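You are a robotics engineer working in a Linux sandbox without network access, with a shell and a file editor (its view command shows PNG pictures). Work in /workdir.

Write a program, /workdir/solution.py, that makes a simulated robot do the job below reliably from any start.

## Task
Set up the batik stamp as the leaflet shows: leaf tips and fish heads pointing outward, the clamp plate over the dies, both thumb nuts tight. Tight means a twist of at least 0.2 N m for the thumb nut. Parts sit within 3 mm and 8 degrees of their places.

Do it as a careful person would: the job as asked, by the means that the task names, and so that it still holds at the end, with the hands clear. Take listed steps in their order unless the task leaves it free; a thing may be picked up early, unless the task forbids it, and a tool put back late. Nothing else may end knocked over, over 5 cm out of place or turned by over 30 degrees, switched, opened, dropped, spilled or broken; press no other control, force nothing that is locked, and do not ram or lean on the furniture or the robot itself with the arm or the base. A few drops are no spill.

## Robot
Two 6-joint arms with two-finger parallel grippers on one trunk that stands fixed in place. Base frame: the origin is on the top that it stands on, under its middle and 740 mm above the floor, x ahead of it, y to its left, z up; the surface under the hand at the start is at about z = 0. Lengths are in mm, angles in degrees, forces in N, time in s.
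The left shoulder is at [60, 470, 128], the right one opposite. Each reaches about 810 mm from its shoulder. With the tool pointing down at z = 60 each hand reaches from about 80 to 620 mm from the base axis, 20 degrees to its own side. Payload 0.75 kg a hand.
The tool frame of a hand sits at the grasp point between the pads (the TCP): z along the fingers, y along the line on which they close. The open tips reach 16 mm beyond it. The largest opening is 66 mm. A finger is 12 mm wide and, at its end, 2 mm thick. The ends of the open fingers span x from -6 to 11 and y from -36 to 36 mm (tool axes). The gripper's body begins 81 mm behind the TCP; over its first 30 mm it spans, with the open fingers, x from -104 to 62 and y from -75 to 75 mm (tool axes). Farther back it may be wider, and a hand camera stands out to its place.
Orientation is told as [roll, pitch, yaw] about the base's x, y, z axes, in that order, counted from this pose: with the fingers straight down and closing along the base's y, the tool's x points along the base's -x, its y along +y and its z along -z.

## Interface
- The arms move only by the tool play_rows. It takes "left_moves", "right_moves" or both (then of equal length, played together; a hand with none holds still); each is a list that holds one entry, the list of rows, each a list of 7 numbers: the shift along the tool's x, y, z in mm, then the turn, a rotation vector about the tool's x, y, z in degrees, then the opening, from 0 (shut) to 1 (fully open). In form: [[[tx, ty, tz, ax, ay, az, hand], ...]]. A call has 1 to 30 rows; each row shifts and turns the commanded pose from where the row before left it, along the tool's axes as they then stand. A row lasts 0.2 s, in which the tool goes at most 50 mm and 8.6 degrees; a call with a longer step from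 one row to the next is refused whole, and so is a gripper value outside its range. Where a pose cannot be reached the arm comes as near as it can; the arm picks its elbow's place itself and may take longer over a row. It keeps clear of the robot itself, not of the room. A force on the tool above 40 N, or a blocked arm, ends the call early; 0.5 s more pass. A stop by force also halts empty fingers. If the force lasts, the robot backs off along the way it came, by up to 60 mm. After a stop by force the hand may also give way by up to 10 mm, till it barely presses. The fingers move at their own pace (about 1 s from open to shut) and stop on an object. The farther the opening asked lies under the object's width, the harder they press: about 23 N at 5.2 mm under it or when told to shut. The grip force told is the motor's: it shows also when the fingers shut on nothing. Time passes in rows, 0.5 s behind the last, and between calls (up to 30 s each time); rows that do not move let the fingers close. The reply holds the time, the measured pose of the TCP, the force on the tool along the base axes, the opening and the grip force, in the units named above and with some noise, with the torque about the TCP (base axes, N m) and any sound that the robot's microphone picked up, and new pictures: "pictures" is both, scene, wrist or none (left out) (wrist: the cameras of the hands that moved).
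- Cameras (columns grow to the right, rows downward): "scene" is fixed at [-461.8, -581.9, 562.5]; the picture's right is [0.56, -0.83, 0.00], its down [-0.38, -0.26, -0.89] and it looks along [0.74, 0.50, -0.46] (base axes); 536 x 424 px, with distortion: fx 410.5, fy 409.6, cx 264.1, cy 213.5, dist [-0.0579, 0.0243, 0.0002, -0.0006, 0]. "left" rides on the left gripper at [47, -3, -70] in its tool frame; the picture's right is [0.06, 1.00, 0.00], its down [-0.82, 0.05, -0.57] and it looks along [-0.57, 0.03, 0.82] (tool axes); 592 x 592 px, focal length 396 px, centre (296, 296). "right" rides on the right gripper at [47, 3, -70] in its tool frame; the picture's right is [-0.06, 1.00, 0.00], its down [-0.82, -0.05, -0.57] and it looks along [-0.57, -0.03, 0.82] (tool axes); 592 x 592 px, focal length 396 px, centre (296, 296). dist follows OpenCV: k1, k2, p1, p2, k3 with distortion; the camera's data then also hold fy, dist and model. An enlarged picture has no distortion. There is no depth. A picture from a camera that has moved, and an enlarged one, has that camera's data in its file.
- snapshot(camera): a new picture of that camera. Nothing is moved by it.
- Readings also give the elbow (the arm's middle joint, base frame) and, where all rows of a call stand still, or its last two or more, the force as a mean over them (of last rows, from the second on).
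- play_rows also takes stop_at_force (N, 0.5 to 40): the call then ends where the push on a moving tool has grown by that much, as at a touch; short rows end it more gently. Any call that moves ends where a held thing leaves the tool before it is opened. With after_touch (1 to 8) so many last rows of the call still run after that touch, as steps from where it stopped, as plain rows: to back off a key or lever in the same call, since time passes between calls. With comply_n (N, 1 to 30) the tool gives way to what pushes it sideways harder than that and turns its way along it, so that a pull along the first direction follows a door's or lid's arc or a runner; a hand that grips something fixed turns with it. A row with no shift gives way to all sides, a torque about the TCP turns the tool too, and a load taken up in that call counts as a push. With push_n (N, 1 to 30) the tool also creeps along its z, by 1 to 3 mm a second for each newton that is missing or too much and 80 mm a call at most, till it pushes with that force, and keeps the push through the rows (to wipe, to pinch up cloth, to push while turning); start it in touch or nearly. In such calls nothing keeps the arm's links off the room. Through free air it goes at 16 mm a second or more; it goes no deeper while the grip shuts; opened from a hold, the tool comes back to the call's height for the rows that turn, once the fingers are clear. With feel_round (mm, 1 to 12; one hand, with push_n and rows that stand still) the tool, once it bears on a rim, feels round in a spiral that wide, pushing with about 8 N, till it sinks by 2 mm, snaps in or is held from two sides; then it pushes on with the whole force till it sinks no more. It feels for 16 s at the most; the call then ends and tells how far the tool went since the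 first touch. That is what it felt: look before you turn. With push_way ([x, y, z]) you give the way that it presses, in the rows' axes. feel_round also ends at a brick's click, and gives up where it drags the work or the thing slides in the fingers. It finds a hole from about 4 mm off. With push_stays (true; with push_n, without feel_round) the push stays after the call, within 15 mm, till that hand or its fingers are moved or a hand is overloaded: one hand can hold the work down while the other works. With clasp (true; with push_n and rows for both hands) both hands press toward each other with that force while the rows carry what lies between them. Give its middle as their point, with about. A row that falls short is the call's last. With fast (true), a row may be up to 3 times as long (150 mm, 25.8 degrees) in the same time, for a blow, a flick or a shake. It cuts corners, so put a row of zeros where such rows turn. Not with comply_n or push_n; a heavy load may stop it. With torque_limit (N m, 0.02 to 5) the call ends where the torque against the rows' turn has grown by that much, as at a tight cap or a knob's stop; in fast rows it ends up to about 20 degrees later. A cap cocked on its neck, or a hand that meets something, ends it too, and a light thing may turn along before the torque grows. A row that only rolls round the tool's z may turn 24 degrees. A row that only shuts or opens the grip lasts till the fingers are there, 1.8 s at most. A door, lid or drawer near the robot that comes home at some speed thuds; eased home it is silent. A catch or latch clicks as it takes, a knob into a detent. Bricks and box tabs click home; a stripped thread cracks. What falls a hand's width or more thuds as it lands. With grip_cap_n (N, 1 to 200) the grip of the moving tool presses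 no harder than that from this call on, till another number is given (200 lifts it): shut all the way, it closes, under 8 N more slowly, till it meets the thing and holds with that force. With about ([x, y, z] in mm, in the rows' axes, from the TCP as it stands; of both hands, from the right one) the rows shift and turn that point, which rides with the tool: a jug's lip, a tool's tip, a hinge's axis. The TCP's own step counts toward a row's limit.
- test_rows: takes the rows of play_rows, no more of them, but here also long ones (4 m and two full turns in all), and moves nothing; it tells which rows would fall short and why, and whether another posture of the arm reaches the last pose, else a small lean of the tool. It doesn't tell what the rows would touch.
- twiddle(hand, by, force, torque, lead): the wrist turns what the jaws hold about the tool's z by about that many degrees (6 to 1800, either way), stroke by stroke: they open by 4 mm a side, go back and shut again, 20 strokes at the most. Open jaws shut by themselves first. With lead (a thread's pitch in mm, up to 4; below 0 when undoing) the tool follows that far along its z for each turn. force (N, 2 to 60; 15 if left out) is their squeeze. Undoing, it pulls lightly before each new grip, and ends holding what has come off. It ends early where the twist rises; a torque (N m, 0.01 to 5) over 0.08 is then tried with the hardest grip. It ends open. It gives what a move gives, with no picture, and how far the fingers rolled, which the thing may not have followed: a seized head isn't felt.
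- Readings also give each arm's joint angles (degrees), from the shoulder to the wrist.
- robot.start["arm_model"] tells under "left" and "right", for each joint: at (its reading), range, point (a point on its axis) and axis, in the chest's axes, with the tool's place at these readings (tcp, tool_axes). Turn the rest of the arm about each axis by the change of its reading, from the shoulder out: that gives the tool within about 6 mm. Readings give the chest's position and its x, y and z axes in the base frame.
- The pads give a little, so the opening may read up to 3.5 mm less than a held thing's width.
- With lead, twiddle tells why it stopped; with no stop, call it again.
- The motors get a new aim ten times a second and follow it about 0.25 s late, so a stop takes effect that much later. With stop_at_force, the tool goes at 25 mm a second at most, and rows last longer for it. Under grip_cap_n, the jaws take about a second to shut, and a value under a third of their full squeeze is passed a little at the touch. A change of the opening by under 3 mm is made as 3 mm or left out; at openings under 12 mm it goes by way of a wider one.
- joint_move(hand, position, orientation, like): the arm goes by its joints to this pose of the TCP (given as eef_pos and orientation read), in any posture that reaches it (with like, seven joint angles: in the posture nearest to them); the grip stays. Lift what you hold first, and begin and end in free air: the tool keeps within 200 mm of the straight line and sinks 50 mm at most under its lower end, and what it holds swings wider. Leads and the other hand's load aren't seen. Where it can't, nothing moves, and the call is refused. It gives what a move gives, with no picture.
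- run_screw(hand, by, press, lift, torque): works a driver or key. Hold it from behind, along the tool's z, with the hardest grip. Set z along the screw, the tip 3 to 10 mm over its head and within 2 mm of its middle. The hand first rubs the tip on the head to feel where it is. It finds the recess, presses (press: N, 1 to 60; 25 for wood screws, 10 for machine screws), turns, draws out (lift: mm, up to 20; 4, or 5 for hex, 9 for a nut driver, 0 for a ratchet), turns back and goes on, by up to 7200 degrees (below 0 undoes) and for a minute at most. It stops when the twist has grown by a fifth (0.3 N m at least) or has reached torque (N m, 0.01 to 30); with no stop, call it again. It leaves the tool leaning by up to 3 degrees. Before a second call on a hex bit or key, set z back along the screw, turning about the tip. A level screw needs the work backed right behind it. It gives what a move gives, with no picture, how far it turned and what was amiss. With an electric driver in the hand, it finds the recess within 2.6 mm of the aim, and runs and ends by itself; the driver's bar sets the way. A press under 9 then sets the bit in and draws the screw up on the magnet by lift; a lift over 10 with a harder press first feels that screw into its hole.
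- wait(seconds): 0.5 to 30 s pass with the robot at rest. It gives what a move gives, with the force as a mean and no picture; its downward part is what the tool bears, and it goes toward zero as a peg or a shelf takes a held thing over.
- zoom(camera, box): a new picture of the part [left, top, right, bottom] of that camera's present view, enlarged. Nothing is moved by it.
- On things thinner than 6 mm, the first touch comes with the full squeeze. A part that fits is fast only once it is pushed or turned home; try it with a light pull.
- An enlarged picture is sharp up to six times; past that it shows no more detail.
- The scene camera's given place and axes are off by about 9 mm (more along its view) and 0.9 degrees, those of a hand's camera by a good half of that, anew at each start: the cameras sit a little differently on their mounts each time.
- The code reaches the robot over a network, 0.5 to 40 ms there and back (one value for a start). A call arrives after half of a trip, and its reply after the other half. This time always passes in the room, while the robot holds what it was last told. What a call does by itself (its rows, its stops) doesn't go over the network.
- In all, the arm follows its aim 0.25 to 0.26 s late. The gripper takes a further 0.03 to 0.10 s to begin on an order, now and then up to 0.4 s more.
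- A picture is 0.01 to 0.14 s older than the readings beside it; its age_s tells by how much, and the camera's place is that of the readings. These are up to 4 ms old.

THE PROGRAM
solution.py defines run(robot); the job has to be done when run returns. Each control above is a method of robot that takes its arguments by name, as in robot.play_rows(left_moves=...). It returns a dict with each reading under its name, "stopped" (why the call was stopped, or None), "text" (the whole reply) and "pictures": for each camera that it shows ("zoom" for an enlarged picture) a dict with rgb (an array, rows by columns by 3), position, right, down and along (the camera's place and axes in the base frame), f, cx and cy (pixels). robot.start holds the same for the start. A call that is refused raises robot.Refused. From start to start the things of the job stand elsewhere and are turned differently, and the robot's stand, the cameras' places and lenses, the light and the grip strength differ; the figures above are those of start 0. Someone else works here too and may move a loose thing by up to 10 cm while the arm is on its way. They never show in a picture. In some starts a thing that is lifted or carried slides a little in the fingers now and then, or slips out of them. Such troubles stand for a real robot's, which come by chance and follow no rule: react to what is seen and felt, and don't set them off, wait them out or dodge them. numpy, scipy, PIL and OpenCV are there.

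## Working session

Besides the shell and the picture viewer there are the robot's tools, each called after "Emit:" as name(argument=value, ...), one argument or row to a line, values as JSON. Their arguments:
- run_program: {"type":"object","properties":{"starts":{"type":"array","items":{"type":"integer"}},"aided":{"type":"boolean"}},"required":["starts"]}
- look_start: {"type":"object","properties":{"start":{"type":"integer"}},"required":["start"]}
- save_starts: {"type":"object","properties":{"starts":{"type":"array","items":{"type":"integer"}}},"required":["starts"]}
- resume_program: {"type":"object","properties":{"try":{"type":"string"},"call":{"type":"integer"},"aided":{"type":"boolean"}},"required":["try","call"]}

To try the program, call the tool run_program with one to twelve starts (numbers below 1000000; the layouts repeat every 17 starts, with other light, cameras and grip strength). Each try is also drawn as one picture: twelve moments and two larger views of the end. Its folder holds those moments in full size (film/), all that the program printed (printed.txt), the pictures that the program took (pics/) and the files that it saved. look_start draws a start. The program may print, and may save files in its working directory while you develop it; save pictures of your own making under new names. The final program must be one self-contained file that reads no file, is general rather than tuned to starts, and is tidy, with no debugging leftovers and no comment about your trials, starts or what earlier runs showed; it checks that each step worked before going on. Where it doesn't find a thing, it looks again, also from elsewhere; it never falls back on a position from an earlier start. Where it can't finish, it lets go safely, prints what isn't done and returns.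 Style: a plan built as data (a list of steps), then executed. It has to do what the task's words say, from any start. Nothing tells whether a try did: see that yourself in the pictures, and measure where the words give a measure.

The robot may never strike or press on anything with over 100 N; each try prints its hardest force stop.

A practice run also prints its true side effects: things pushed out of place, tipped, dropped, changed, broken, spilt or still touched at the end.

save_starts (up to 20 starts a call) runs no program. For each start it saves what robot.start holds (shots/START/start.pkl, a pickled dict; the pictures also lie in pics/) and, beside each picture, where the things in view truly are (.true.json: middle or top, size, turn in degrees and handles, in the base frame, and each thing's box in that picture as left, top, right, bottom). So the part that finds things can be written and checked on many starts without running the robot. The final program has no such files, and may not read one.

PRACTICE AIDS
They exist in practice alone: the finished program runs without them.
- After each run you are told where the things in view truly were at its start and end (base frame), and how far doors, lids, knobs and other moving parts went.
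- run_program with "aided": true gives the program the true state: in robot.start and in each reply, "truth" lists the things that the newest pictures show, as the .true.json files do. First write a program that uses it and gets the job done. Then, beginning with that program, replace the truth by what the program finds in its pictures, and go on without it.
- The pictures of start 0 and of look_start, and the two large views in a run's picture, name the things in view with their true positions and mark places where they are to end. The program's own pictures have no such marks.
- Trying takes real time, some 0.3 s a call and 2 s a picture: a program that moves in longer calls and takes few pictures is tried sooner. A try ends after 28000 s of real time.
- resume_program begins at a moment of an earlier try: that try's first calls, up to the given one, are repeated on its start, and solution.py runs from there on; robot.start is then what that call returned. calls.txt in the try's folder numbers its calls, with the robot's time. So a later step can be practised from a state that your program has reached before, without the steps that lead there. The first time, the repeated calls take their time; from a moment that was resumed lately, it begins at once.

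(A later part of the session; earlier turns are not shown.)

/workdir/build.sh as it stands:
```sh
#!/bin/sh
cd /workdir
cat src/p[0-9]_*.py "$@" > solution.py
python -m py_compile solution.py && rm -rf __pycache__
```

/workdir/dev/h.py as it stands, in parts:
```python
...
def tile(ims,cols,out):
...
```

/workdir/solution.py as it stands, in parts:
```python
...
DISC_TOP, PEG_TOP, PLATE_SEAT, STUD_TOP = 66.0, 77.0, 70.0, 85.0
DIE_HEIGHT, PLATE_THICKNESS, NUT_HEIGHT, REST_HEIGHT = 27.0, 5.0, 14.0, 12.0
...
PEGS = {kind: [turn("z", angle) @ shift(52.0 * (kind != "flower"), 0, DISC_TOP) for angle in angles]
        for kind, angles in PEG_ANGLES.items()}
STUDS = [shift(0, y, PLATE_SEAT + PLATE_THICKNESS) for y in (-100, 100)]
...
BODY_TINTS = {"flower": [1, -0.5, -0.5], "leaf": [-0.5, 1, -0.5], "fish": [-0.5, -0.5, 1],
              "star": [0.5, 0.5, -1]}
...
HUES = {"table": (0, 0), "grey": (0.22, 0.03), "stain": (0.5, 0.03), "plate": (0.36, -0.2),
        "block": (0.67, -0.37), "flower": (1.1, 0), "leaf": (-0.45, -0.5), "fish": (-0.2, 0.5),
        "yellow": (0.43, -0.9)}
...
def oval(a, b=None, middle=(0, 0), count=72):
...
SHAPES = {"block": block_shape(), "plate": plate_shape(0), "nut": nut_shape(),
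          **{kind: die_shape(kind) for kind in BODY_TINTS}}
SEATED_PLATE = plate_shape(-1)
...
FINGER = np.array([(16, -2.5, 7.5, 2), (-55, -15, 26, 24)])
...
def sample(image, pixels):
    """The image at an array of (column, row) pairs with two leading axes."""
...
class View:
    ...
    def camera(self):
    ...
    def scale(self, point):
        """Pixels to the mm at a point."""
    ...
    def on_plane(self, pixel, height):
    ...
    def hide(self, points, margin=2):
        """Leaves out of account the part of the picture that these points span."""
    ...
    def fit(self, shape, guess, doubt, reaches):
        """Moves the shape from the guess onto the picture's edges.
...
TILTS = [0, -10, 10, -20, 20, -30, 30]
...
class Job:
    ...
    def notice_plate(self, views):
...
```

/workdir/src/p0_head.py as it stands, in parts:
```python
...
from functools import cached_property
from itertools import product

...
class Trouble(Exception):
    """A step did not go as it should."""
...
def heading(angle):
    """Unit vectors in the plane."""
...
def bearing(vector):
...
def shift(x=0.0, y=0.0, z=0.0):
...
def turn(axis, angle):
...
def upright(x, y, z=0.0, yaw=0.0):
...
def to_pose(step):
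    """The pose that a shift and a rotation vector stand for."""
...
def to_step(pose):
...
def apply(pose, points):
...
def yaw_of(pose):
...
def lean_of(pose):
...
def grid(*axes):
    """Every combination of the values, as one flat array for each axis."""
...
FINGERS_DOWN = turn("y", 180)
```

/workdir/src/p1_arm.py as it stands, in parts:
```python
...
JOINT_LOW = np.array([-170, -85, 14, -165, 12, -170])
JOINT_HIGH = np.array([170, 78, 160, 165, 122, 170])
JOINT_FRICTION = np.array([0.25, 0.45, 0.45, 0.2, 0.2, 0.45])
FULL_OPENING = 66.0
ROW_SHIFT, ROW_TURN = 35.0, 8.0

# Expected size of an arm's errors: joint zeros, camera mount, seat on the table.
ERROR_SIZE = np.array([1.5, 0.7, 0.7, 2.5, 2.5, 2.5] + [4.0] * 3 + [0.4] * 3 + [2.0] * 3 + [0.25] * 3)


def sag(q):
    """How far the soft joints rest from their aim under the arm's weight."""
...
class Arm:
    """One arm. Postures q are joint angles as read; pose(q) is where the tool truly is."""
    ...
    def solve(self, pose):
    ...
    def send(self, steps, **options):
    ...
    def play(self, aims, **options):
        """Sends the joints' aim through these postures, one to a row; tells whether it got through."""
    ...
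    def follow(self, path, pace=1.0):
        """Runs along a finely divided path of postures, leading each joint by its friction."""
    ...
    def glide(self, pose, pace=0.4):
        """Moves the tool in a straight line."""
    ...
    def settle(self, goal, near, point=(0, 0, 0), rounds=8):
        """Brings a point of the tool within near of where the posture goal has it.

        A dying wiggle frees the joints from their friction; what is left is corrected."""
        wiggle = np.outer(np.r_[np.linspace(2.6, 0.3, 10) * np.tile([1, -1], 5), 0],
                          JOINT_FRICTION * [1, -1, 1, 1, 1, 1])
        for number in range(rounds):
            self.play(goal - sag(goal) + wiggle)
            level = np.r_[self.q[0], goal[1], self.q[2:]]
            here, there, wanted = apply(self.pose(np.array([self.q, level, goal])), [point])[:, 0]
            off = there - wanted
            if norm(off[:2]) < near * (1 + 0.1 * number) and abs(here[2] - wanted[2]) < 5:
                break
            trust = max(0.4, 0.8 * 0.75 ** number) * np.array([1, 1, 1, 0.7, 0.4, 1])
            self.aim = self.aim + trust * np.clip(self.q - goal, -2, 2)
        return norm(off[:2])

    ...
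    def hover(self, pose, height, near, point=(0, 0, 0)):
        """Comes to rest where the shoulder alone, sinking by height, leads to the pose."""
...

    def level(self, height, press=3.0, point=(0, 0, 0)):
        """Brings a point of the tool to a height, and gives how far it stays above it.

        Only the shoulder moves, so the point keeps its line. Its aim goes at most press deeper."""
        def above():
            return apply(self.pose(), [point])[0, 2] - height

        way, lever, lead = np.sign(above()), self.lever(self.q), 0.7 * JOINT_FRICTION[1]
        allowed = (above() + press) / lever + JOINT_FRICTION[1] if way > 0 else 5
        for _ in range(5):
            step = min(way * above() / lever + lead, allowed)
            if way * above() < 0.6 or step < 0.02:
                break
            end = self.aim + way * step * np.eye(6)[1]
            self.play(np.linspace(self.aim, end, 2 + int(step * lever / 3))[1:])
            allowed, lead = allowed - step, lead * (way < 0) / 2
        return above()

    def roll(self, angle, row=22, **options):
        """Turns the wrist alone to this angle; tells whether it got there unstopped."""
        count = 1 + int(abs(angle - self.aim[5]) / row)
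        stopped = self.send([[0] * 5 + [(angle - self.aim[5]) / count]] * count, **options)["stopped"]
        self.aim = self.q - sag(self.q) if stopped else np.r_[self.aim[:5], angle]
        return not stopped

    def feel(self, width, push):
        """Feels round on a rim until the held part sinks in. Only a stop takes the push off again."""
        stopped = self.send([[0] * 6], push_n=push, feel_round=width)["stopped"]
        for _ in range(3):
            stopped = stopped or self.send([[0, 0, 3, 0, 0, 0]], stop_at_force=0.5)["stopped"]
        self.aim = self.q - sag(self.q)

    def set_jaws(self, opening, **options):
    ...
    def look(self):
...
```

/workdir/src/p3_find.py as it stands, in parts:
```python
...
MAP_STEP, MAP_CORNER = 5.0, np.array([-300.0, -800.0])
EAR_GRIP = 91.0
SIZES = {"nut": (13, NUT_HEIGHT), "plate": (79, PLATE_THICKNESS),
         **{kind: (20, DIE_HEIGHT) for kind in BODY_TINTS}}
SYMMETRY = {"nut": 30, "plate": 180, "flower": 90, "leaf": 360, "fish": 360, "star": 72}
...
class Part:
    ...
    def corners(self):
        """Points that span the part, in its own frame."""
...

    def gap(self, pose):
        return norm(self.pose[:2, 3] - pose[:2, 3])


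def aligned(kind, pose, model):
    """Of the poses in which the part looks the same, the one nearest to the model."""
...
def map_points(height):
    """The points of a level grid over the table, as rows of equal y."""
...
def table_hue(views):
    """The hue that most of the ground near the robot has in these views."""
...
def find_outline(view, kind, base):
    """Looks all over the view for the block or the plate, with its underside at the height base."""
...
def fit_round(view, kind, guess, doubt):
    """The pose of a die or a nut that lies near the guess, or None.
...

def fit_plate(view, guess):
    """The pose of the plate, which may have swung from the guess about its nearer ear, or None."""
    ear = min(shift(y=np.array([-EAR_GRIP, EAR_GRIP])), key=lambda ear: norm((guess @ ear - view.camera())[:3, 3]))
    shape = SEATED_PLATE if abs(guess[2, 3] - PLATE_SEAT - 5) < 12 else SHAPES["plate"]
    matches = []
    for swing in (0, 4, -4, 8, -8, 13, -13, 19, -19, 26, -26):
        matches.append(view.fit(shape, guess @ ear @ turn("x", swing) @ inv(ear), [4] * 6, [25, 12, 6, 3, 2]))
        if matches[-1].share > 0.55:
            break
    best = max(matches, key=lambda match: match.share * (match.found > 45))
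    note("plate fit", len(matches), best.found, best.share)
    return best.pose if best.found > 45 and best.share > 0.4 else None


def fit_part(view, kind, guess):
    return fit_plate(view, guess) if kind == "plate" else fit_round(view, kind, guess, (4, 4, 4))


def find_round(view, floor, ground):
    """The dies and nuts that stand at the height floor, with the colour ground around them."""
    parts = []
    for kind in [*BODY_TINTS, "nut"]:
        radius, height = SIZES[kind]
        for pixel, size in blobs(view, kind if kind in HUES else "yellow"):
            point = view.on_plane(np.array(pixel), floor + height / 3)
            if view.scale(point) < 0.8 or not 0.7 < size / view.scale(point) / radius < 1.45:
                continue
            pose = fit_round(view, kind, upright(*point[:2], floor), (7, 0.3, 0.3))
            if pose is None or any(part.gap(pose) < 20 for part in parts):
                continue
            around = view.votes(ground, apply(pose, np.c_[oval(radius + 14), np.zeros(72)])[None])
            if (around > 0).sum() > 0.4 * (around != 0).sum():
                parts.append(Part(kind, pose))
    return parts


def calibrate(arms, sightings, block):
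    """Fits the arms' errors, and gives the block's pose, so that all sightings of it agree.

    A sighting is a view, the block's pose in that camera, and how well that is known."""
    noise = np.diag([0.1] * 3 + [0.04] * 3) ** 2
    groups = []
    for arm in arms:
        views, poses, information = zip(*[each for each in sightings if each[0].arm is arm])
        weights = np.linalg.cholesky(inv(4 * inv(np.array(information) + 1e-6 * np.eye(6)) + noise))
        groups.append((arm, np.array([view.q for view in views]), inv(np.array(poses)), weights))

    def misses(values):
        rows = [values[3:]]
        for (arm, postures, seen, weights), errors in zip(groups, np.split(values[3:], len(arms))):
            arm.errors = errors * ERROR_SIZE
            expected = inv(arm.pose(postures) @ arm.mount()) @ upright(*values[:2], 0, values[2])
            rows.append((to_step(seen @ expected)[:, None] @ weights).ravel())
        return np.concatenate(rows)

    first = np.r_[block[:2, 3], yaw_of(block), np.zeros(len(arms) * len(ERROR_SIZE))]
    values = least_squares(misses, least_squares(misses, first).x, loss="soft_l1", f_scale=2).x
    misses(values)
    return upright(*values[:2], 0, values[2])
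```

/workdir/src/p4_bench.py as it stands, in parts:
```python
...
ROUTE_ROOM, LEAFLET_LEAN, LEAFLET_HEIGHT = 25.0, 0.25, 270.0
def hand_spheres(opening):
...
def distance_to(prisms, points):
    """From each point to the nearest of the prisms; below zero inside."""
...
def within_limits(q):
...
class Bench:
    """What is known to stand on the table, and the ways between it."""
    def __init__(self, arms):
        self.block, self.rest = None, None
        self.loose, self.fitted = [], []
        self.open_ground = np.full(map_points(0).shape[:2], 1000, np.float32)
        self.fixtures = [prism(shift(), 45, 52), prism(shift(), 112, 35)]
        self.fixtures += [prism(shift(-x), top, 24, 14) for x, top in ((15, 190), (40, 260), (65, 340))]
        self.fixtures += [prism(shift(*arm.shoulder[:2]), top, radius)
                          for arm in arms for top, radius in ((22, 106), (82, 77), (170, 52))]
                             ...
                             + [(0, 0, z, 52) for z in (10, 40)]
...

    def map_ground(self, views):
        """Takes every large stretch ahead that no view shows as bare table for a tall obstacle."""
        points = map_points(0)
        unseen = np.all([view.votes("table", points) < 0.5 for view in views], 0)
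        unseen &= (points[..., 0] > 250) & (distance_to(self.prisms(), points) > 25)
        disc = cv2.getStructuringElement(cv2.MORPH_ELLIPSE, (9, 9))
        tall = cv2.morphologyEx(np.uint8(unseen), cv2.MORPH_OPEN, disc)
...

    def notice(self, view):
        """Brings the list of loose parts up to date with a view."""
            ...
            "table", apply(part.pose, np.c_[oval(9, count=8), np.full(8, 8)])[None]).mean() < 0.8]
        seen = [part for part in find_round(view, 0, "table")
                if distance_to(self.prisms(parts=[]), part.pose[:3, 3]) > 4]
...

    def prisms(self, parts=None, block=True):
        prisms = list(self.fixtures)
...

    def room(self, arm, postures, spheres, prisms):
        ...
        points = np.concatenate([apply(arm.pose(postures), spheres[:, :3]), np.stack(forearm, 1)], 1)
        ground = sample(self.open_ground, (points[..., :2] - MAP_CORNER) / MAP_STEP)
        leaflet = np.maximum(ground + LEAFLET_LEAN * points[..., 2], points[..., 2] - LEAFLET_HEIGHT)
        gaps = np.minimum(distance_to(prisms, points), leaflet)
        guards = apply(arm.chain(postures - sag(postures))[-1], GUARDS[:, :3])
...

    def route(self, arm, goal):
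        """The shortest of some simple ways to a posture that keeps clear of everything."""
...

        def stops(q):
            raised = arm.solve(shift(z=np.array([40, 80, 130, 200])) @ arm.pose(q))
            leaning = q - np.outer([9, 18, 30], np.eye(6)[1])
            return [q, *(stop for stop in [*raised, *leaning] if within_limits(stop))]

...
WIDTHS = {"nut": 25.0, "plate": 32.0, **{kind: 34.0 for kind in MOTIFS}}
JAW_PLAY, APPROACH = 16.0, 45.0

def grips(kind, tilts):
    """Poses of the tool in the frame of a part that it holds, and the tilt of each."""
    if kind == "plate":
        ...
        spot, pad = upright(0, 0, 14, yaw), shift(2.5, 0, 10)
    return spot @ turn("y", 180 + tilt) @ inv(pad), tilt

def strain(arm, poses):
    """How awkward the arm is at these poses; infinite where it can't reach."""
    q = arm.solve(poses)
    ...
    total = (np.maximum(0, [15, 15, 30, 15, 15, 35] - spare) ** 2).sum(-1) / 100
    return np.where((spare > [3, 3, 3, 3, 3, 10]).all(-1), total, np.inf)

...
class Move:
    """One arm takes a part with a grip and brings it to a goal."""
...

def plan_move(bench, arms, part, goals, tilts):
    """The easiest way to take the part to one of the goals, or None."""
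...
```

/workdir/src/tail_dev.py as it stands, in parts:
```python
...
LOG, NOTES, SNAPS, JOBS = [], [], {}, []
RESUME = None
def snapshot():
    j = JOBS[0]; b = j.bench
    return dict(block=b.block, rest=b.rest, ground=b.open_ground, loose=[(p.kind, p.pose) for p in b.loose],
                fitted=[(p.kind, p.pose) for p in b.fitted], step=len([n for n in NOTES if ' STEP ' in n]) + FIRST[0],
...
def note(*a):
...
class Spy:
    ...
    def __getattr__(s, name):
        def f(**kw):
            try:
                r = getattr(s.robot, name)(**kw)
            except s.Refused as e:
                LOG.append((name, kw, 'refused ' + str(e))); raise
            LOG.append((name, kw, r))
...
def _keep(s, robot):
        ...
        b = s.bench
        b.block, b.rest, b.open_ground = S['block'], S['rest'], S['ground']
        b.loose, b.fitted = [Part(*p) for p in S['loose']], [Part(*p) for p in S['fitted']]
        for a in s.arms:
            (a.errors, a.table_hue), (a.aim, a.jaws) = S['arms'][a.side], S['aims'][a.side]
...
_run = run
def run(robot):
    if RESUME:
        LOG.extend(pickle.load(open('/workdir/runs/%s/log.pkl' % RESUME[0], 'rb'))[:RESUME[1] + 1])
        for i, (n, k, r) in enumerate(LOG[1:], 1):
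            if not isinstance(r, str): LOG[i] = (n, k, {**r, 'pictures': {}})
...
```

```bash
cd /workdir && cp -r src /tmp/src_027 && python - <<'E'
p='src/p0_head.py';s=open(p).read()
s=s.replace('from itertools import product','from itertools import islice, product')
open(p,'w').write(s)

p='src/p1_arm.py';s=open(p).read()
s=s.replace('''ROW_SHIFT, ROW_TURN = 35.0, 8.0
''','''ROW_SHIFT, ROW_TURN = 35.0, 8.0
SHOULDER = np.eye(6)[1]
# A dying wiggle of the aims, which frees the joints from their friction.
WIGGLE = np.outer(np.r_[np.linspace(2.6, 0.3, 10) * np.tile([1, -1], 5), 0],
                  JOINT_FRICTION * [1, -1, 1, 1, 1, 1])
''')
s=s.replace('''        """Brings a point of the tool within near of where the posture goal has it.

        A dying wiggle frees the joints from their friction; what is left is corrected."""
        wiggle = np.outer(np.r_[np.linspace(2.6, 0.3, 10) * np.tile([1, -1], 5), 0],
                          JOINT_FRICTION * [1, -1, 1, 1, 1, 1])
''','''        """Brings a point of the tool within near of where the posture goal has it."""
''').replace('goal - sag(goal) + wiggle','goal - sag(goal) + WIGGLE')
a=s.index('    def level(self');b=s.index('    def roll(')
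s=s[:a]+'''    def sink(self, height, press=3.0, point=(0, 0, 0)):
        """Lowers a point of the tool to a height, and gives how far it stays above it.

        Only the shoulder moves, so the point keeps its line. Its aim goes at most press deeper."""
        def left():
            return apply(self.pose(), [point])[0, 2] - height

        lever, lead = self.lever(self.q), 0.7 * JOINT_FRICTION[1]
        allowed = (left() + press) / lever + JOINT_FRICTION[1]
        for _ in range(5):
            step = min(left() / lever + lead, allowed)
            if left() < 0.6 or step < 0.02:
                break
            self.play(np.linspace(self.aim, self.aim + step * SHOULDER, 2 + int(step * lever / 3))[1:])
            allowed, lead = allowed - step, 0
        return left()

    def keep_height(self, height, near):
        for _ in range(6):
            above = self.pose()[2, 3] - height
            if abs(above) < near:
                break
            self.play([self.aim + 0.6 * above / self.lever(self.q) * SHOULDER])

    def jiggle(self):
        """Wiggles the tool about while the shoulder keeps pressing."""
        self.play(self.aim + WIGGLE * (1 - SHOULDER))

'''+s[b:]
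s=s.replace('''        stopped = self.send([[0] * 6], push_n=push, feel_round=width)["stopped"]
        for _ in range(3):
            stopped = stopped or self.send([[0, 0, 3, 0, 0, 0]], stop_at_force=0.5)["stopped"]
''','''        down = -self.pose()[2, :3]
        stopped = self.send([[0] * 6], push_n=push, feel_round=width, push_way=down.tolist())["stopped"]
        for _ in range(3):
            stopped = stopped or self.send([[*3 * down, 0, 0, 0]], stop_at_force=0.5)["stopped"]
''')
open(p,'w').write(s)

p='src/p3_find.py';s=open(p).read()
s=s.replace('EAR_GRIP = 91.0\n','')
s=s.replace('''    def gap(self, pose):''','''    def middle(self):
        return apply(self.pose, [(0, 0, SIZES[self.kind][1] / 2)])[0]

    def gap(self, pose):''')
a=s.index('def fit_plate(');b=s.index('def find_round')
s=s[:a]+'''def fit_plate(view, guess):
    """The pose of the plate if it lies near the guess, or None."""
    shape = SEATED_PLATE if abs(guess[2, 3] - PLATE_SEAT - 5) < 17 else SHAPES["plate"]
    match = view.fit(shape, guess, [4] * 6, [25, 12, 6, 3, 2])
    note("plate fit", match.found, match.share)
    return match.pose if match.found > 45 and match.share > 0.42 else None


def fit_part(view, kind, guess):
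    return fit_plate(view, guess) if kind == "plate" else fit_round(view, kind, guess, (4, 4, 4))


def sits(view, kind, place, higher=0.0):
    """Whether a near view shows the part in its place, or at most so much higher."""
    guess = shift(z=higher / 2) @ place
    pose = fit_part(view, kind, guess) if view.scale(place[:3, 3]) > 1.6 else None
    if pose is None:
        return False
    off = to_step(inv(guess) @ pose)
    turned = norm(off[3:5] if kind == "nut" else off[3:])
    note("sits", kind, off)
    return norm(off[:2]) < 2.5 and abs(off[2]) < 2.2 + higher / 2 and turned < (1.5 if kind == "plate" else 4)


'''+s[b:]
a=s.index('def find_round');b=s.index('def calibrate')
s=s[:a]+'''def colour_of(kind):
    return kind if kind in HUES else "yellow"


def find_round(view):
    """The dies and nuts that stand on the table."""
    parts = []
    for kind in [*BODY_TINTS, "nut"]:
        radius, height = SIZES[kind]
        for pixel, size in blobs(view, colour_of(kind)):
            point = view.on_plane(np.array(pixel), height / 3)
            if view.scale(point) < 0.8 or not 0.7 < size / view.scale(point) / radius < 1.45:
                continue
            pose = fit_round(view, kind, upright(*point[:2]), (7, 0.3, 0.3))
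            if pose is None or any(part.gap(pose) < 20 for part in parts):
                continue
            around = view.votes("table", apply(pose, np.c_[oval(radius + 14), np.zeros(72)])[None])
            if (around > 0).sum() > 0.4 * (around != 0).sum():
                parts.append(Part(kind, pose))
    return parts


def skin(kind):
    """Patches of a die's or nut's surface about its middle: places, normals times areas, and
    whether each has the body's colour."""
    foot, head, low, high = (13, 13, -5, 7) if kind == "nut" else (20.3, 16.7, -13.5, 9.5)
    angle, share = grid(np.arange(0, 360, 12), np.arange(0.1, 1, 0.2))
    way, flat = heading(angle), 0 * share
    places = [np.c_[way * (foot + share * (head - foot))[:, None], low + share * (high - low)],
              np.c_[way * foot * np.sqrt(share)[:, None], flat + low],
              np.c_[way * head * np.sqrt(share)[:, None], flat + high]]
    areas = [np.c_[way * (high - low), flat + foot - head] * (foot + head),
             np.c_[0 * way, flat - foot ** 2], np.c_[0 * way, flat + head ** 2]]
    coloured = np.repeat([True, True, kind == "nut"], len(share))
    return np.vstack(places), np.vstack(areas) * np.pi / len(share), coloured


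def find_fallen(views, kind, allowed):
    """A die or nut that lies any way up, at a point that is allowed; or None.

    It is the pose in which the part's skin covers most of its colour in all the views."""
    colour, (places, areas, coloured) = colour_of(kind), skin(kind)

    def cover(poses):
        gained, shown = np.zeros((2, len(views), len(poses)))
        for number, view in enumerate(views):
            sight = apply(inv(poses), [view.camera()[:3, 3]])[:, 0]
            facing = np.maximum(sight / norm(sight, axis=1, keepdims=True) @ areas.T, 0)
            votes = view.votes(colour, apply(poses, places))
            gained[number] = (facing * np.where(coloured, votes, np.minimum(-votes, 0))).sum(1)
            shown[number] = (facing * np.abs(votes) * coloured).sum(1)
        return gained, shown

    seeds = np.array([view.on_plane(np.array(pixel), height) for view in views
                      for pixel, _ in blobs(view, colour) for height in range(10, 115, 7)]).reshape(-1, 3)
    seeds = seeds[allowed(seeds)] if len(seeds) else seeds
    if not len(seeds):
        return None
    chance = np.random.default_rng(0)
    seeds = seeds[np.argsort(-cover(shift(*seeds.T) @ FINGERS_DOWN)[0].sum(0))[:6]]
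    poses = shift(*np.repeat(seeds, 100, 0).T) @ to_pose(chance.normal(0, [5] * 3 + [120] * 3, (100 * len(seeds), 6)))
    for spread in np.geomspace(1, 0.08, 12):
        best = poses[np.argsort(-cover(poses)[0].sum(0))[:int(50 * spread)]]
        steps = chance.normal(0, spread * np.array([4, 4, 4, 20, 20, 0]), (400, 6))
        poses = np.vstack([best, best[np.arange(400) % len(best)] @ to_pose(steps)])
    gained, shown = (each[:, 0] for each in cover(poses[:1]))
    note("fallen", kind, poses[0, :3, 3], lean_of(poses[0]), gained, shown)
    if (gained > 0.3 * SIZES[kind][0] ** 2).sum() < 2 or gained.sum() < 0.45 * shown.sum():
        return None
    lying = upright(*poses[0, :3, 3], bearing(poses[0, :2, 2])) @ turn("y", lean_of(poses[0]))
    return Part(kind, lying @ shift(z=-SIZES[kind][1] / 2))


'''+s[b:]
open(p,'w').write(s)

p='src/p4_bench.py';s=open(p).read()
s=s.replace('''        self.open_ground = np.full(map_points(0).shape[:2], 1000, np.float32)
''','''        self.bare = np.zeros(map_points(0).shape[:2], bool)
        self.open_ground = np.full(self.bare.shape, 1000, np.float32)
''')
s=s.replace('''        """Takes every large stretch ahead that no view shows as bare table for a tall obstacle."""
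        points = map_points(0)
        unseen = np.all([view.votes("table", points) < 0.5 for view in views], 0)
        unseen &= (points[..., 0] > 250) & (distance_to(self.prisms(), points) > 25)
''','''        """Takes every large stretch ahead that no view has shown as bare table for a tall obstacle."""
        points = map_points(0)
        for view in views:
            self.bare |= view.votes("table", points) > 0.5
        unseen = ~self.bare & (points[..., 0] > 250) & (distance_to(self.prisms(), points) > 25)
''')
s=s.replace('''    def notice(self, view):''','''    def to_tall(self, points):
        """How far points are from the ground that tall obstacles take up."""
        return sample(self.open_ground, (points[..., :2] - MAP_CORNER) / MAP_STEP)

    def notice(self, view):''')
s=s.replace('find_round(view, 0, "table")','find_round(view)')
s=s.replace('''        ground = sample(self.open_ground, (points[..., :2] - MAP_CORNER) / MAP_STEP)
        leaflet = np.maximum(ground + LEAFLET_LEAN * points[..., 2], points[..., 2] - LEAFLET_HEIGHT)
''','''        heights = points[..., 2]
        leaflet = np.maximum(self.to_tall(points) + LEAFLET_LEAN * heights, heights - LEAFLET_HEIGHT)
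''')
s=s.replace('''    def route(self, arm, goal):''','''    def around(self, part):
        """What the fingers have to keep clear of when they take this part."""
        return self.prisms([other for other in self.loose + self.fitted if other is not part])

    def around_places(self):
        """What the fingers have to keep clear of when they put a part in its place."""
        return self.prisms([part for part in self.loose + self.fitted if part.kind != "plate"], block=False)

    def admits(self, arm, pose, opening, prisms):
        posture = arm.solve(pose[None])
        return within_limits(posture)[0] and self.room(arm, posture, hand_spheres(opening), prisms)[0] > -2

    def free_spots(self, part, toward):
        """Clear spots of the table, beginning with those on the way from the part to a pose."""
        points = np.c_[(*grid(np.arange(40, 500, 20), np.arange(-400, 401, 20), [0]),)]
        points = points[(distance_to(self.around(part), points) > 45) & (self.to_tall(points[None])[0] > 70)]
        way = sum(norm(points[:, :2] - end[:2, 3], axis=1) ** 2 for end in (part.pose, toward))
        return shift(*points[np.argsort(way)].T)

    def route(self, arm, goal):''')
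s=s.replace('np.outer([9, 18, 30], np.eye(6)[1])','np.outer([9, 18, 30], SHOULDER)')
s=s.replace('JAW_PLAY, APPROACH = 16.0, 45.0','JAW_PLAY, APPROACH, EAR_GRIP = 16.0, 45.0, 91.0\nTILTS = [0, -10, 10, -20, 20, -30, 30]')
s=s.replace('''    return np.where((spare > [3, 3, 3, 3, 3, 10]).all(-1), total, np.inf)''','''    steep = (lean_of(poses) > 138) & (np.abs(poses[..., 2, 1]) < 0.4)
    return np.where((spare > [3, 3, 3, 3, 3, 10]).all(-1) & steep, total, np.inf)''')
s=s.replace("infinite where it can't reach.","infinite where it can't reach, or the hand lies too flat.")
a=s.index('def plan_move')
s=s[:a]+'''def plan_move(bench, arms, part, goals, options):
    """The easiest way to take the part, with one of the grips in options, to one of the goals; or None."""
    def cost(arm, poses, over, opening, prisms):
        costs = strain(arm, poses) + strain(arm, over)
        able = np.isfinite(costs)
        if able.any():
            room = np.minimum(*[bench.room(arm, arm.solve(each[able]), hand_spheres(opening), prisms)
                                for each in (poses, over)])
            costs[able] += np.where(room > 1, np.maximum(0, 18 - room) ** 2 / 12, np.inf)
        return costs

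    moves, width, picks = [], WIDTHS[part.kind], part.pose @ options
    for arm in arms:
        at_pick = cost(arm, picks, picks @ shift(z=-APPROACH), width + JAW_PLAY, bench.around(part))
        able = options[np.isfinite(at_pick)]
        for goal in goals if len(able) else []:
            prisms = bench.around_places() if goal[2, 3] > PLATE_SEAT - 10 else bench.around(part)
            for turned in goal @ turn("z", np.arange(0, 360, SYMMETRY[part.kind])):
                drops = turned @ able
                costs = (at_pick[np.isfinite(at_pick)] + 0.25 * (180 - lean_of(drops))
                         + cost(arm, drops, shift(z=30) @ drops, width + 4, prisms))
                moves.append(Move(costs.min(), arm, able[np.argmin(costs)], turned))
    return min((move for move in moves if np.isfinite(move.cost)), key=lambda move: move.cost, default=None)


def plan_relay(bench, arms, part, goals, options):
    """A move to a free spot of the table from which a goal can be reached, or None."""
    def relays():
        for spot in bench.free_spots(part, goals[0]):
            onward = plan_move(bench, arms, Part(part.kind, spot), goals, options)
            there = onward and plan_move(bench, arms, part, [spot], grips(part.kind, TILTS))
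            if there:
                yield onward.cost + there.cost, there

    return min(islice(relays(), 12), key=lambda relay: relay[0], default=(0, None))[1]


def plan_rescue(bench, arms, part):
    """A move that sets a fallen part down on the table, as near to upright as can be; or None."""
    lean, (radius, height) = lean_of(part.pose), SIZES[part.kind]
    yaw, tilt = grid(np.arange(0, 360, 15), np.arange(-180, 180, 10))
    options = upright(0, 0, height / 2, yaw) @ turn("y", 180 + tilt) @ shift(-2.5, 0, -11)
    for left in np.maximum(0, lean - np.array([72, 60, 48])):
        low = apply(turn("y", left), part.corners())[:, 2].min()
        lying = turn("z", np.arange(0, 360, 45)) @ shift(z=-low) @ turn("y", left)
        for spot in bench.free_spots(part, part.pose)[:200:8]:
            move = plan_move(bench, arms, part, spot @ lying, options)
            if move:
                return move
    return None
'''
s=s.replace('''    """Poses of the tool in the frame of a part that it holds, and the tilt of each."""''','''    """Poses of the tool in the frame of a part that it holds."""''').replace('@ inv(pad), tilt','@ inv(pad)')
s=s.replace('lean, (radius, height) = lean_of(part.pose), SIZES[part.kind]','lean, height = lean_of(part.pose), SIZES[part.kind][1]')
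open(p,'w').write(s)
E
cat > src/p5_job.py <<'E'


# ---------------------------------------------------------------- the job

SURVEY_STATIONS = [(230, 280), (330, 90), (130, 190), (380, 340)]
SURVEY_ROLLS = [150, 90, 30, -30, -90, -150]
# Roll of the wrist, distance and lean of the tool for the calibrating views of the block.
BLOCK_VIEWS = [(-140, 200, 15), (-100, 240, -8), (-60, 170, 0), (-20, 190, 32), (20, 260, 10),
               (60, 170, 0), (100, 240, -8), (140, 200, 20)]
# How far a part may have swung about the line between the pads.
SWINGS = [0, 4, -4, 8, -8, 13, -13, 19, -19, 26, -26]
STROKE, THREAD_START, SCREWING_HEIGHT = 150.0, 6.0, 97.0
LEAST_TWIST, WANTED_TWIST = 0.25, 0.38
ATTEMPTS = 6


class Job:
    def __init__(self, robot):
        self.arms = [Arm(robot, side) for side in ("left", "right")]
        self.bench = Bench(self.arms)
        self.held, self.holder, self.taken_at, self.last_seen = None, None, None, None

    # ---- getting about

    def station(self, arm, x, y):
        """The posture high over a point on the arm's own side."""
        return arm.solve(upright(x, np.copysign(y, arm.shoulder[1]), 290) @ FINGERS_DOWN)

    def park(self, arm):
        posture = self.station(arm, 280, 420)
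        if np.abs(arm.q - posture)[:3].max() > 4:
            arm.follow(self.bench.route(arm, posture))

    def clear_hands(self):
        for arm in self.arms:
            self.park(arm)

    def go(self, arm, posture, pace=1.0):
        for other in self.arms:
            if other is not arm:
                self.park(other)
        arm.follow(self.bench.route(arm, posture), pace)

    def look_at(self, arm, target, roll, distance, lean):
        """A view of the target from about this side and distance, or None if out of reach."""
        leans = lean + np.arange(0, 45, 5.0)
        tools = turn("z", bearing(target - arm.shoulder)) @ turn("y", 180 - leans) @ turn("z", roll)
        sight = apply(turn("y", -14), [(0, 0, distance)])[0] + arm.lens[:3, 3]
        postures = arm.solve(shift(*target) @ tools @ shift(*-sight))
        room = self.bench.room(arm, postures, hand_spheres(FULL_OPENING), self.bench.prisms())
        able = within_limits(postures) & (postures[:, 2] > 26) & (room > ROUTE_ROOM)
        if not able.any():
            return None
        arm.jaws = FULL_OPENING
        self.go(arm, postures[np.argmax(able)])
        return arm.look()

    def look_around(self, target):
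        """Near views of the target from three sides."""
        arms = sorted(self.arms, key=lambda arm: norm(arm.shoulder - target))
        views = (self.look_at(arm, target, roll, 180, 0) for arm in arms for roll in (120, 0, -120, -60, 60))
        return list(islice(filter(None, views), 3))

    def survey(self, station):
        views = []
        for arm in self.arms:
            arm.jaws = FULL_OPENING
            for roll in SURVEY_ROLLS:
                self.go(arm, np.r_[self.station(arm, *station)[:5], roll])
                views.append(arm.look())
        return views

    # ---- getting to know the table

    def get_bearings(self):
        """Finds the block and calibrates both arms and their cameras on it."""
        bench, views, sightings = self.bench, [], []

        def sight_block(view):
            match = view and find_outline(view, "block", 0)
            if match:
                bench.block = match.pose if bench.block is None else bench.block
                sightings.append((view, inv(view.camera()) @ match.pose, match.information))

        def sighted(times):
            return all(sum(each[0].arm is arm for each in sightings) >= times for arm in self.arms)

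        def recalibrate():
            bench.block = calibrate(self.arms, sightings, bench.block)
            bench.loose, bench.rest, bench.bare[:] = [], None, False
            self.take_stock(views)

        self.clear_hands()
        for station in SURVEY_STATIONS:
            new = self.survey(station)
            views += new
            for arm in self.arms:
                arm.table_hue = table_hue([view for view in views if view.arm is arm])
            for view in new:
                sight_block(view)
            if sighted(1):
                break
        else:
            raise Trouble("the block was not found")
        recalibrate()
        for arm, (roll, distance, lean) in product(self.arms, BLOCK_VIEWS):
            sight_block(self.look_at(arm, self.block_top(), roll, distance, lean))
        if not sighted(5):
            raise Trouble("the block was seen too seldom to calibrate the arms")
        recalibrate()
        self.last_seen = self.block_top()

    def block_top(self):
        return self.bench.block[:3, 3] + [0, 0, DISC_TOP]

    def take_stock(self, views):
        for view in views:
            self.bench.notice(view)
        if not self.fitted("plate"):
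            self.bench.notice_plate(views)
        self.bench.map_ground(views)

    def fitted(self, kind):
        return [part for part in self.bench.fitted if part.kind == kind]

    def loose(self, kind):
        return [part for part in self.bench.loose if part.kind == kind]

    def free_places(self, kind):
        places = PEGS.get(kind) or (STUDS if kind == "nut" else [shift(z=PLATE_SEAT)])
        places = [self.bench.block @ place for place in places]
        return [place for place in places if all(part.gap(place) > 10 for part in self.fitted(kind))]

    def missing(self, kind):
        return len(self.free_places(kind)) > len(self.loose(kind))

    def examine(self, views, kind):
        """Takes stock; while a part of the kind is missing, also gives one that lies fallen."""
        bench = self.bench
        self.take_stock(views)
        for place in self.free_places(kind):
            if any(sits(view, kind, place, THREAD_START * (kind == "nut")) for view in views):
                bench.loose = [part for part in bench.loose if part.gap(place) > 10]
                (bench.loose if kind == "nut" else bench.fitted).append(Part(kind, place))
        if kind == "plate" or not self.missing(kind):
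            return None
        for view, part in product(views, bench.loose + bench.fitted):
            if part.kind != "plate":
                view.hide(apply(part.pose, part.corners()))
        return find_fallen(views, kind, lambda points: bench.to_tall(points[None])[0] > 15)

    def search(self, kind):
        """Looks for missing parts: where one was last, on the block, then all over the table."""
        sweeps = [(self.look_around, self.last_seen), (self.look_around, self.block_top())]
        sweeps += [(self.survey, station) for station in SURVEY_STATIONS]
        for _ in range(12):
            if not sweeps or not self.missing(kind):
                break
            sweep, where = sweeps.pop(0)
            note("sweep", kind, sweep.__name__, np.array(where))
            fallen = self.examine(sweep(where), kind)
            fallen = fallen and self.examine(self.look_around(fallen.middle()), kind)
            if fallen:
                self.rescue(fallen)
                sweeps.insert(0, (self.look_around, self.last_seen))

    # ---- taking parts and setting them down

    def approach(self, kind, tilts):
        """Brings a hand over a loose part, and gives the part and the move planned for it."""
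        bench, goals, options = self.bench, self.free_places(kind), grips(kind, tilts)
        part = max(self.loose(kind), key=lambda part: abs(part.pose[1, 3] - bench.block[1, 3]))
        move = (plan_move(bench, self.arms, part, goals, options)
                or plan_relay(bench, self.arms, part, goals, options))
        if move is None:
            raise Trouble(f"the {kind} is out of reach")
        arm = move.arm
        arm.jaws = FULL_OPENING
        self.go(arm, arm.solve(part.pose @ move.grip @ shift(z=-APPROACH)))
        view = arm.look()
        bench.loose.remove(part)
        self.last_seen = part.middle()
        for seen in bench.notice_plate([view], part.pose) if kind == "plate" else bench.notice(view):
            if seen.kind == kind and seen.gap(part.pose) < 10:
                seen.pose = aligned(kind, seen.pose, part.pose)
                if abs(yaw_of(inv(part.pose) @ seen.pose)) < 16 and bench.admits(
                        arm, seen.pose @ move.grip, WIDTHS[kind] + JAW_PLAY, bench.around(seen)):
                    return seen, move
        note("TROUBLE moved", kind, part.pose[:3, 3])
        return None, None

    def close_on(self, arm, part, grip):
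        """Lowers the fingers beside the part, no lower than the table, and shuts them."""
        pose = part.pose @ grip
        tips = apply(pose, [(x, 0, FINGER[0, 0]) for x in FINGER[0, 1:3]])
        pose = shift(z=max(0, -tips[:, 2].min())) @ pose
        arm.jaws = WIDTHS[part.kind] + JAW_PLAY
        arm.hover(pose, 10, 1.2)
        if arm.sink(pose[2, 3], 1) > 4.5:
            raise Trouble(f"the fingers did not get down beside the {part.kind}")
        self.bench.loose = [other for other in self.bench.loose if other is not part]
        self.holder, self.taken_at = arm, pose
        arm.set_jaws(0)

    def pick_up(self, arm, part, grip):
        self.close_on(arm, part, grip)
        self.held = Part(part.kind, inv(arm.pose()) @ part.pose)
        self.note_load(arm)
        arm.glide(shift(z=15) @ self.taken_at @ shift(z=-25))
        self.check_fingers(arm)

    def note_load(self, arm):
        arm.load = np.pad(apply(self.held.pose, self.held.corners()), [(0, 0), (0, 1)])

    def holds(self, arm):
        return self.held is not None and arm.opening > WIDTHS[self.held.kind] - 12

    def check_fingers(self, arm):
        if not self.holds(arm):
            raise Trouble(f"the {self.held.kind} is not in the fingers")
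        self.last_seen = np.r_[arm.pose()[:2, 3], min(arm.pose()[2, 3] - 40, DISC_TOP)]

    def check_hold(self, arm):
        """Measures how the held part sits in the fingers, and gives how far it has slid."""
        held, view = self.held, arm.look()
        self.check_fingers(arm)
        expected, pad = arm.pose() @ held.pose, shift(2.5, 0, 10)
        for guess in arm.pose() @ pad @ turn("y", SWINGS) @ inv(pad) @ held.pose:
            pose = fit_part(view, held.kind, guess)
            if pose is not None:
                held.pose = inv(arm.pose()) @ pose
                self.note_load(arm)
                note("hold", held.kind, arm.opening, to_step(inv(expected) @ pose), held.pose[:3, 3])
                return np.abs(to_step(inv(expected) @ pose)[:5 if held.kind == "nut" else 6]).max()
        raise Trouble(f"the {held.kind} is not seen in the fingers")

    def let_go(self, arm):
        arm.set_jaws(arm.opening + 9 if arm.opening > 12 else FULL_OPENING)
        self.held, self.holder, arm.load = None, None, np.zeros((0, 4))
        arm.glide(shift(z=APPROACH) @ arm.pose())
        arm.jaws = FULL_OPENING

    def set_down(self, arm, pose):
        """Lets the held part go with the tool at this pose, or as near above it as the part allows."""
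        self.go(arm, arm.solve(shift(z=30) @ pose), 0.7)
        self.check_fingers(arm)
        arm.hover(pose, 12, 2)
        arm.sink(pose[2, 3], 1)
        self.last_seen = Part(self.held.kind, pose @ self.held.pose).middle()
        self.let_go(arm)

    def rescue(self, part):
        """Sets a fallen part on the table, turned toward standing."""
        move = plan_rescue(self.bench, self.arms, part)
        note("TROUBLE rescue", part.kind, part.middle(), lean_of(part.pose), move and move.goal[:3, 3], move and lean_of(move.goal))
        if move is None:
            raise Trouble(f"a fallen {part.kind} is out of reach")
        self.bench.loose.append(part)
        try:
            self.go(move.arm, move.arm.solve(part.pose @ move.grip @ shift(z=-APPROACH)))
        finally:
            self.bench.loose.remove(part)
        self.last_seen = part.middle()
        self.pick_up(move.arm, part, move.grip)
        self.set_down(move.arm, move.goal @ move.grip)

    def free_hand(self):
        """After a trouble: puts back what the hand still carries, and opens it."""
        arm = self.holder
        if arm is not None and self.holds(arm):
            arm.glide(shift(z=25) @ arm.pose())
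            self.set_down(arm, self.taken_at)
        elif arm is not None:
            self.let_go(arm)

    # ---- fitting parts

    def fit_all(self, kind, tilts, fit):
        """Fills every place for a kind of part. fit puts one in, given the arm that holds it."""
        for _ in range(20):
            self.search(kind)
            if not self.free_places(kind):
                return
            if not self.loose(kind):
                raise Trouble(f"no loose {kind} was found")
            if kind == "nut" and self.finish_started_nut():
                continue
            part, move = self.approach(kind, tilts)
            if move is None:
                continue
            self.pick_up(move.arm, part, move.grip)
            self.check_hold(move.arm)
            if move.goal[2, 3] < DISC_TOP / 2:
                self.set_down(move.arm, move.goal @ move.grip)
            else:
                fit(self, move.arm, move.goal)
        raise Trouble(f"a {kind} could not be got hold of")

    def offset(self, arm, goal):
        """Shift and turn of the held part from its goal."""
        return to_step(inv(goal) @ arm.pose() @ self.held.pose)

    def line_up(self, arm, entry, gap, near):
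        """Brings the held part to rest gap above the pose in which it enters its place."""
        for _ in range(4):
            kind, hold = self.held.kind, self.held.pose
            if not self.bench.admits(arm, entry @ inv(hold), WIDTHS[kind], self.bench.around_places()):
                raise Trouble(f"the {kind} has slid too far in the fingers")
            off = arm.hover(entry @ inv(hold), gap, near, hold[:3, 3])
            note("hover", off)
            if self.check_hold(arm) < 1.2:
                break

    def lower(self, arm, height):
        """Lowers the underside of the held part, where it is gripped, and gives what is left."""
        foot = apply(inv(self.held.pose), [(0, 0, 10)]) * [1, 1, 0]
        return arm.sink(height, 3, apply(self.held.pose, foot)[0])

    def insert(self, arm, goal, over, entry, gap, near, slack):
        """Carries the held part to over above its goal, and lowers it to within slack of that.

        It meets its pegs entry above the goal, and is lined up, to within near, gap above there."""
        posture = arm.solve(shift(z=over) @ goal @ inv(self.held.pose))
        self.go(arm, posture.clip(JOINT_LOW, JOINT_HIGH), 0.7)
        self.check_hold(arm)
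        for number in range(5):
            self.line_up(arm, shift(z=entry) @ goal, gap, near)
            caught = self.lower(arm, goal[2, 3]) > slack
            for _ in range(2):
                if caught:
                    note("caught", self.offset(arm, goal), arm.force)
                    arm.jiggle()
                    caught = self.offset(arm, goal)[2] > slack
            if caught and number > 0:
                note("feel")
                arm.feel(4, 6)
                self.check_hold(arm)
                self.lower(arm, goal[2, 3])
            self.check_hold(arm)
            note("sunk", self.offset(arm, goal), arm.force)
            if self.offset(arm, goal)[2] < slack:
                return
            arm.glide(shift(z=gap + 4) @ arm.pose())
        raise Trouble(f"the {self.held.kind} does not go into its place")

    def leave(self, arm, kind, goal):
        """Lets go, and looks, if need be from several sides, whether the part sits in its place."""
        self.let_go(arm)
        self.last_seen = goal[:3, 3]
        if not (sits(arm.look(), kind, goal)
                or any(sits(view, kind, goal) for view in self.look_around(goal[:3, 3]))):
            raise Trouble(f"the {kind} does not sit in its place")
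        self.bench.fitted.append(Part(kind, goal))

    def fit_die(self, arm, goal):
        self.insert(arm, goal, over=42, entry=10, gap=8, near=0.7, slack=4.5)
        self.leave(arm, self.held.kind, goal)

    def fit_plate(self, arm, goal):
        self.insert(arm, goal, over=65, entry=15, gap=12, near=0.7, slack=3.5)
        self.leave(arm, "plate", goal)

    def fit_nut(self, arm, goal):
        self.insert(arm, shift(z=THREAD_START) @ goal, over=36, entry=4, gap=8, near=0.6, slack=2)
        self.held = None
        self.screw_down(arm)
        self.leave(arm, "nut", goal)

    def finish_started_nut(self):
        """Tightens a nut that is already on its stud; tells whether there was one."""
        for nut, place in product(self.loose("nut"), self.free_places("nut")):
            if norm((nut.pose - place)[:3, 3]) < 3:
                grip = shift(z=2) @ grips("nut", [0])
                move = plan_move(self.bench, self.arms, nut, [place], grip)
                if move is None:
                    raise Trouble("the nut on its stud is out of reach")
                self.go(move.arm, move.arm.solve(place @ move.grip @ shift(z=-APPROACH)))
                self.close_on(move.arm, nut, move.grip)
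                self.screw_down(move.arm)
                self.leave(move.arm, "nut", place)
                return True
        return False

    def screw_down(self, arm):
        """Turns the gripped nut down its stud, stroke by stroke, until it is tight."""
        frictions = []
        for _ in range(12):
            if arm.opening < WIDTHS["nut"] - 4:
                raise Trouble("the nut has left the fingers")
            free = arm.roll(STROKE, 12, torque_limit=0.15)
            note("stroke", arm.q[5], arm.twist, arm.pose()[:3, 3], arm.opening)
            if not free and frictions and self.tighten(arm, np.mean(frictions)):
                return
            arm.set_jaws(WIDTHS["nut"] + JAW_PLAY)
            arm.keep_height(SCREWING_HEIGHT, 2.5)
            if not arm.roll(-STROKE):
                raise Trouble("the open fingers caught on something")
            frictions.append(abs(arm.twist))
            arm.keep_height(SCREWING_HEIGHT, 2.5)
            arm.set_jaws(0)
        raise Trouble("the nut does not get tight")

    def tighten(self, arm, friction):
        """Turns on in small steps; tells whether the twist, less the wrist's friction, got high enough."""
        twists = [0]
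        while len(twists) < 10 and twists[-1] < WANTED_TWIST:
            arm.roll(arm.aim[5] + 2)
            twists.append(arm.twist - friction)
        note("twists", np.array(twists), friction)
        return sum(twist > LEAST_TWIST for twist in twists) > 1 or twists[-1] >= WANTED_TWIST


# ---------------------------------------------------------------- the plan

PLAN = [("find the stamp block", Job.get_bearings, ()),
        ("fit the flower die", Job.fit_all, ("flower", TILTS, Job.fit_die)),
        ("fit the leaf dies", Job.fit_all, ("leaf", TILTS, Job.fit_die)),
        ("fit the fish dies", Job.fit_all, ("fish", TILTS, Job.fit_die)),
        ("fit the clamp plate", Job.fit_all, ("plate", TILTS, Job.fit_plate)),
        ("fit and tighten the thumb nuts", Job.fit_all, ("nut", [0], Job.fit_nut))]
LAST_STEP = ("clear the hands", Job.clear_hands, ())


def carry_out(job, name, action, arguments):
    """Tries a step, emptying the hand after each trouble; tells whether it got done."""
    for _ in range(ATTEMPTS):
        try:
            job.free_hand()
            action(job, *arguments)
            return True
        except Trouble as trouble:
            note("TROUBLE", trouble)
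            print(f"Trouble with the step '{name}': {trouble}.")
    return False


def run(robot):
    job, steps = Job(robot), list(PLAN)
    while steps and (note("STEP", steps[0][0]) or carry_out(job, *steps[0])):
        steps.pop(0)
    if not carry_out(job, *LAST_STEP):
        steps.append(LAST_STEP)
    print("Not done: " + "; ".join(step[0] for step in steps) + "." if steps else "The stamp is set up.")
E
python - <<'E'
p='/workdir/src/p4_bench.py';s=open(p).read()
s=s.replace('''    def prisms(self, parts=None, block=True):''','''    def notice_plate(self, views, near=None):
        """Looks for the loose plate on its rest or the table and, once the dies are in, on those."""
        matches = [match for view in views if (match := find_outline(view, "plate", REST_HEIGHT))]
        poses = [match.pose for match in sorted(matches, key=lambda match: -np.trace(match.information))]
        guesses = [] if near is None else [near]
        if len(self.fitted) == len(sum(PEGS.values(), [])):
            height, swing = grid([DISC_TOP + 14, DISC_TOP + 25], [0, -7, 7])
            guesses += list(self.block @ shift(z=height) @ turn("x", swing))
        for view, guess in product(views, guesses):
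            if not poses and (pose := fit_plate(view, guess)) is not None:
                poses.append(pose)
        if not poses:
            return []
        self.loose = [part for part in self.loose if part.kind != "plate"] + [Part("plate", poses[0])]
        if self.rest is None:
            self.rest = upright(*poses[0][:2, 3], 0, yaw_of(poses[0]))
        return self.loose[-1:]

    def prisms(self, parts=None, block=True):''')
open(p,'w').write(s)

p='/workdir/src/tail_dev.py';s=open(p).read()
s=s.replace("RESUME = None\n","RESUME = None\nINJECT = {}\n")
s=s.replace("ground=b.open_ground,","ground=b.open_ground, bare=b.bare.copy(), last=j.last_seen,")
s=s.replace("S['block'], S['rest'], S['ground']\n","S['block'], S['rest'], S['ground']\n        b.bare, s.last_seen = S['bare'], S['last']\n")
s=s.replace('''            try:
                r = getattr(s.robot, name)(**kw)
''','''            j = JOBS[0]; key = next((k for k in kw if k.endswith('_moves')), None); drop = False
            if j.held is not None and j.holder.opening > 15 and j.holder.jaws == 0 and len(kw[key][0]) > 2 and INJECT.get(j.held.kind):
                kind = j.held.kind; left, chance = INJECT[kind]
                if left and DICE.random() < chance * (0.35 if len(kw[key][0]) == 11 else 1):
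                    INJECT[kind] = (left - 1, chance); drop = True
                    rows = kw[key][0]; k = DICE.integers(0, max(1, len(rows) - 2))
                    kw[key] = [[r[:6] + [(WIDTHS[kind] + 12) / 66 if i >= k else 0.0] for i, r in enumerate(rows)]]
                    note('TROUBLE inject', kind, k, len(rows), j.holder.pose()[:3, 3])
            if 'torque_limit' in kw and INJECT.get('stroke') and INJECT['stroke'][0] and DICE.random() < INJECT['stroke'][1]:
                INJECT['stroke'] = (INJECT['stroke'][0] - 1, INJECT['stroke'][1]); raise Trouble('injected stroke trouble')
            try:
                r = getattr(s.robot, name)(**kw)
                if drop:
                    LOG.append((name, kw, r)); kw = {key: [[[0.0] * 7]]}; r = s.robot.play_rows(**kw)
''')
s=s.replace("def run(robot):\n","def run(robot):\n    global DICE\n    DICE = np.random.default_rng(int(abs(robot.start['pictures']['left']['rgb'].sum())) + int(time.time()) // 600)\n")
open(p,'w').write(s)
E
cat > dev.sh <<'E'
#!/bin/sh
# usage: [INJ="{'leaf':(1,.3)}"] dev.sh [RUN CALL]
cd /workdir; ./build.sh src/tail_dev.py
[ -n "$1" ] && sed -i "s/^RESUME = None/RESUME = ('$1', $2)/" solution.py
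[ -n "$INJ" ] && sed -i "s/^INJECT = {}/INJECT = $INJ/" solution.py
exit 0
E
./dev.sh; python -m pyflakes solution.py 2>&1 | head; cat dev/p2.py
```

```text
python3.13: No module named pyflakes
from p1 import *
for n in range(17):
    arms,b=layout(n);t=time.time();out=[]
    if b.block is None: continue
    J=Job.__new__(Job);J.arms=arms;J.bench=b
    for kind in ['flower','leaf','fish','plate','nut']:
        for p in sorted([p for p in b.loose if p.kind==kind],key=lambda p:-abs(p.pose[1,3]-b.block[1,3])):
            goals=J.free_places(kind);tl=[0] if kind=='nut' else TILTS
            m=plan_move(b,arms,p,goals,tl);pre=''
            if m is None:
                try: r=J.plan_relay(p,goals,tl)
                except Trouble: out.append('%s(%d,%d):NONE'%(kind,*p.pose[:2,3]));b.loose.remove(p);b.fitted.append(Part(kind,goals[0]));continue
                pre='[(%d,%d)%s%d/%d>(%d,%d)]'%(*p.pose[:2,3],r.arm.side[0].upper(),r.cost,round(180-lean_of(r.grip)),*r.goal[:2,3]);p.pose=r.goal
                m=plan_move(b,arms,p,goals,tl)
            b.loose.remove(p)
            out.append(pre+'%s%s%d/%d'%(kind[:2],m.arm.side[0].upper(),m.cost,round(180-lean_of(m.grip))))
            b.fitted.append(Part(kind,m.goal))
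    print(n,b.block[:2,3],' '.join(out),round(time.time()-t,1))
```

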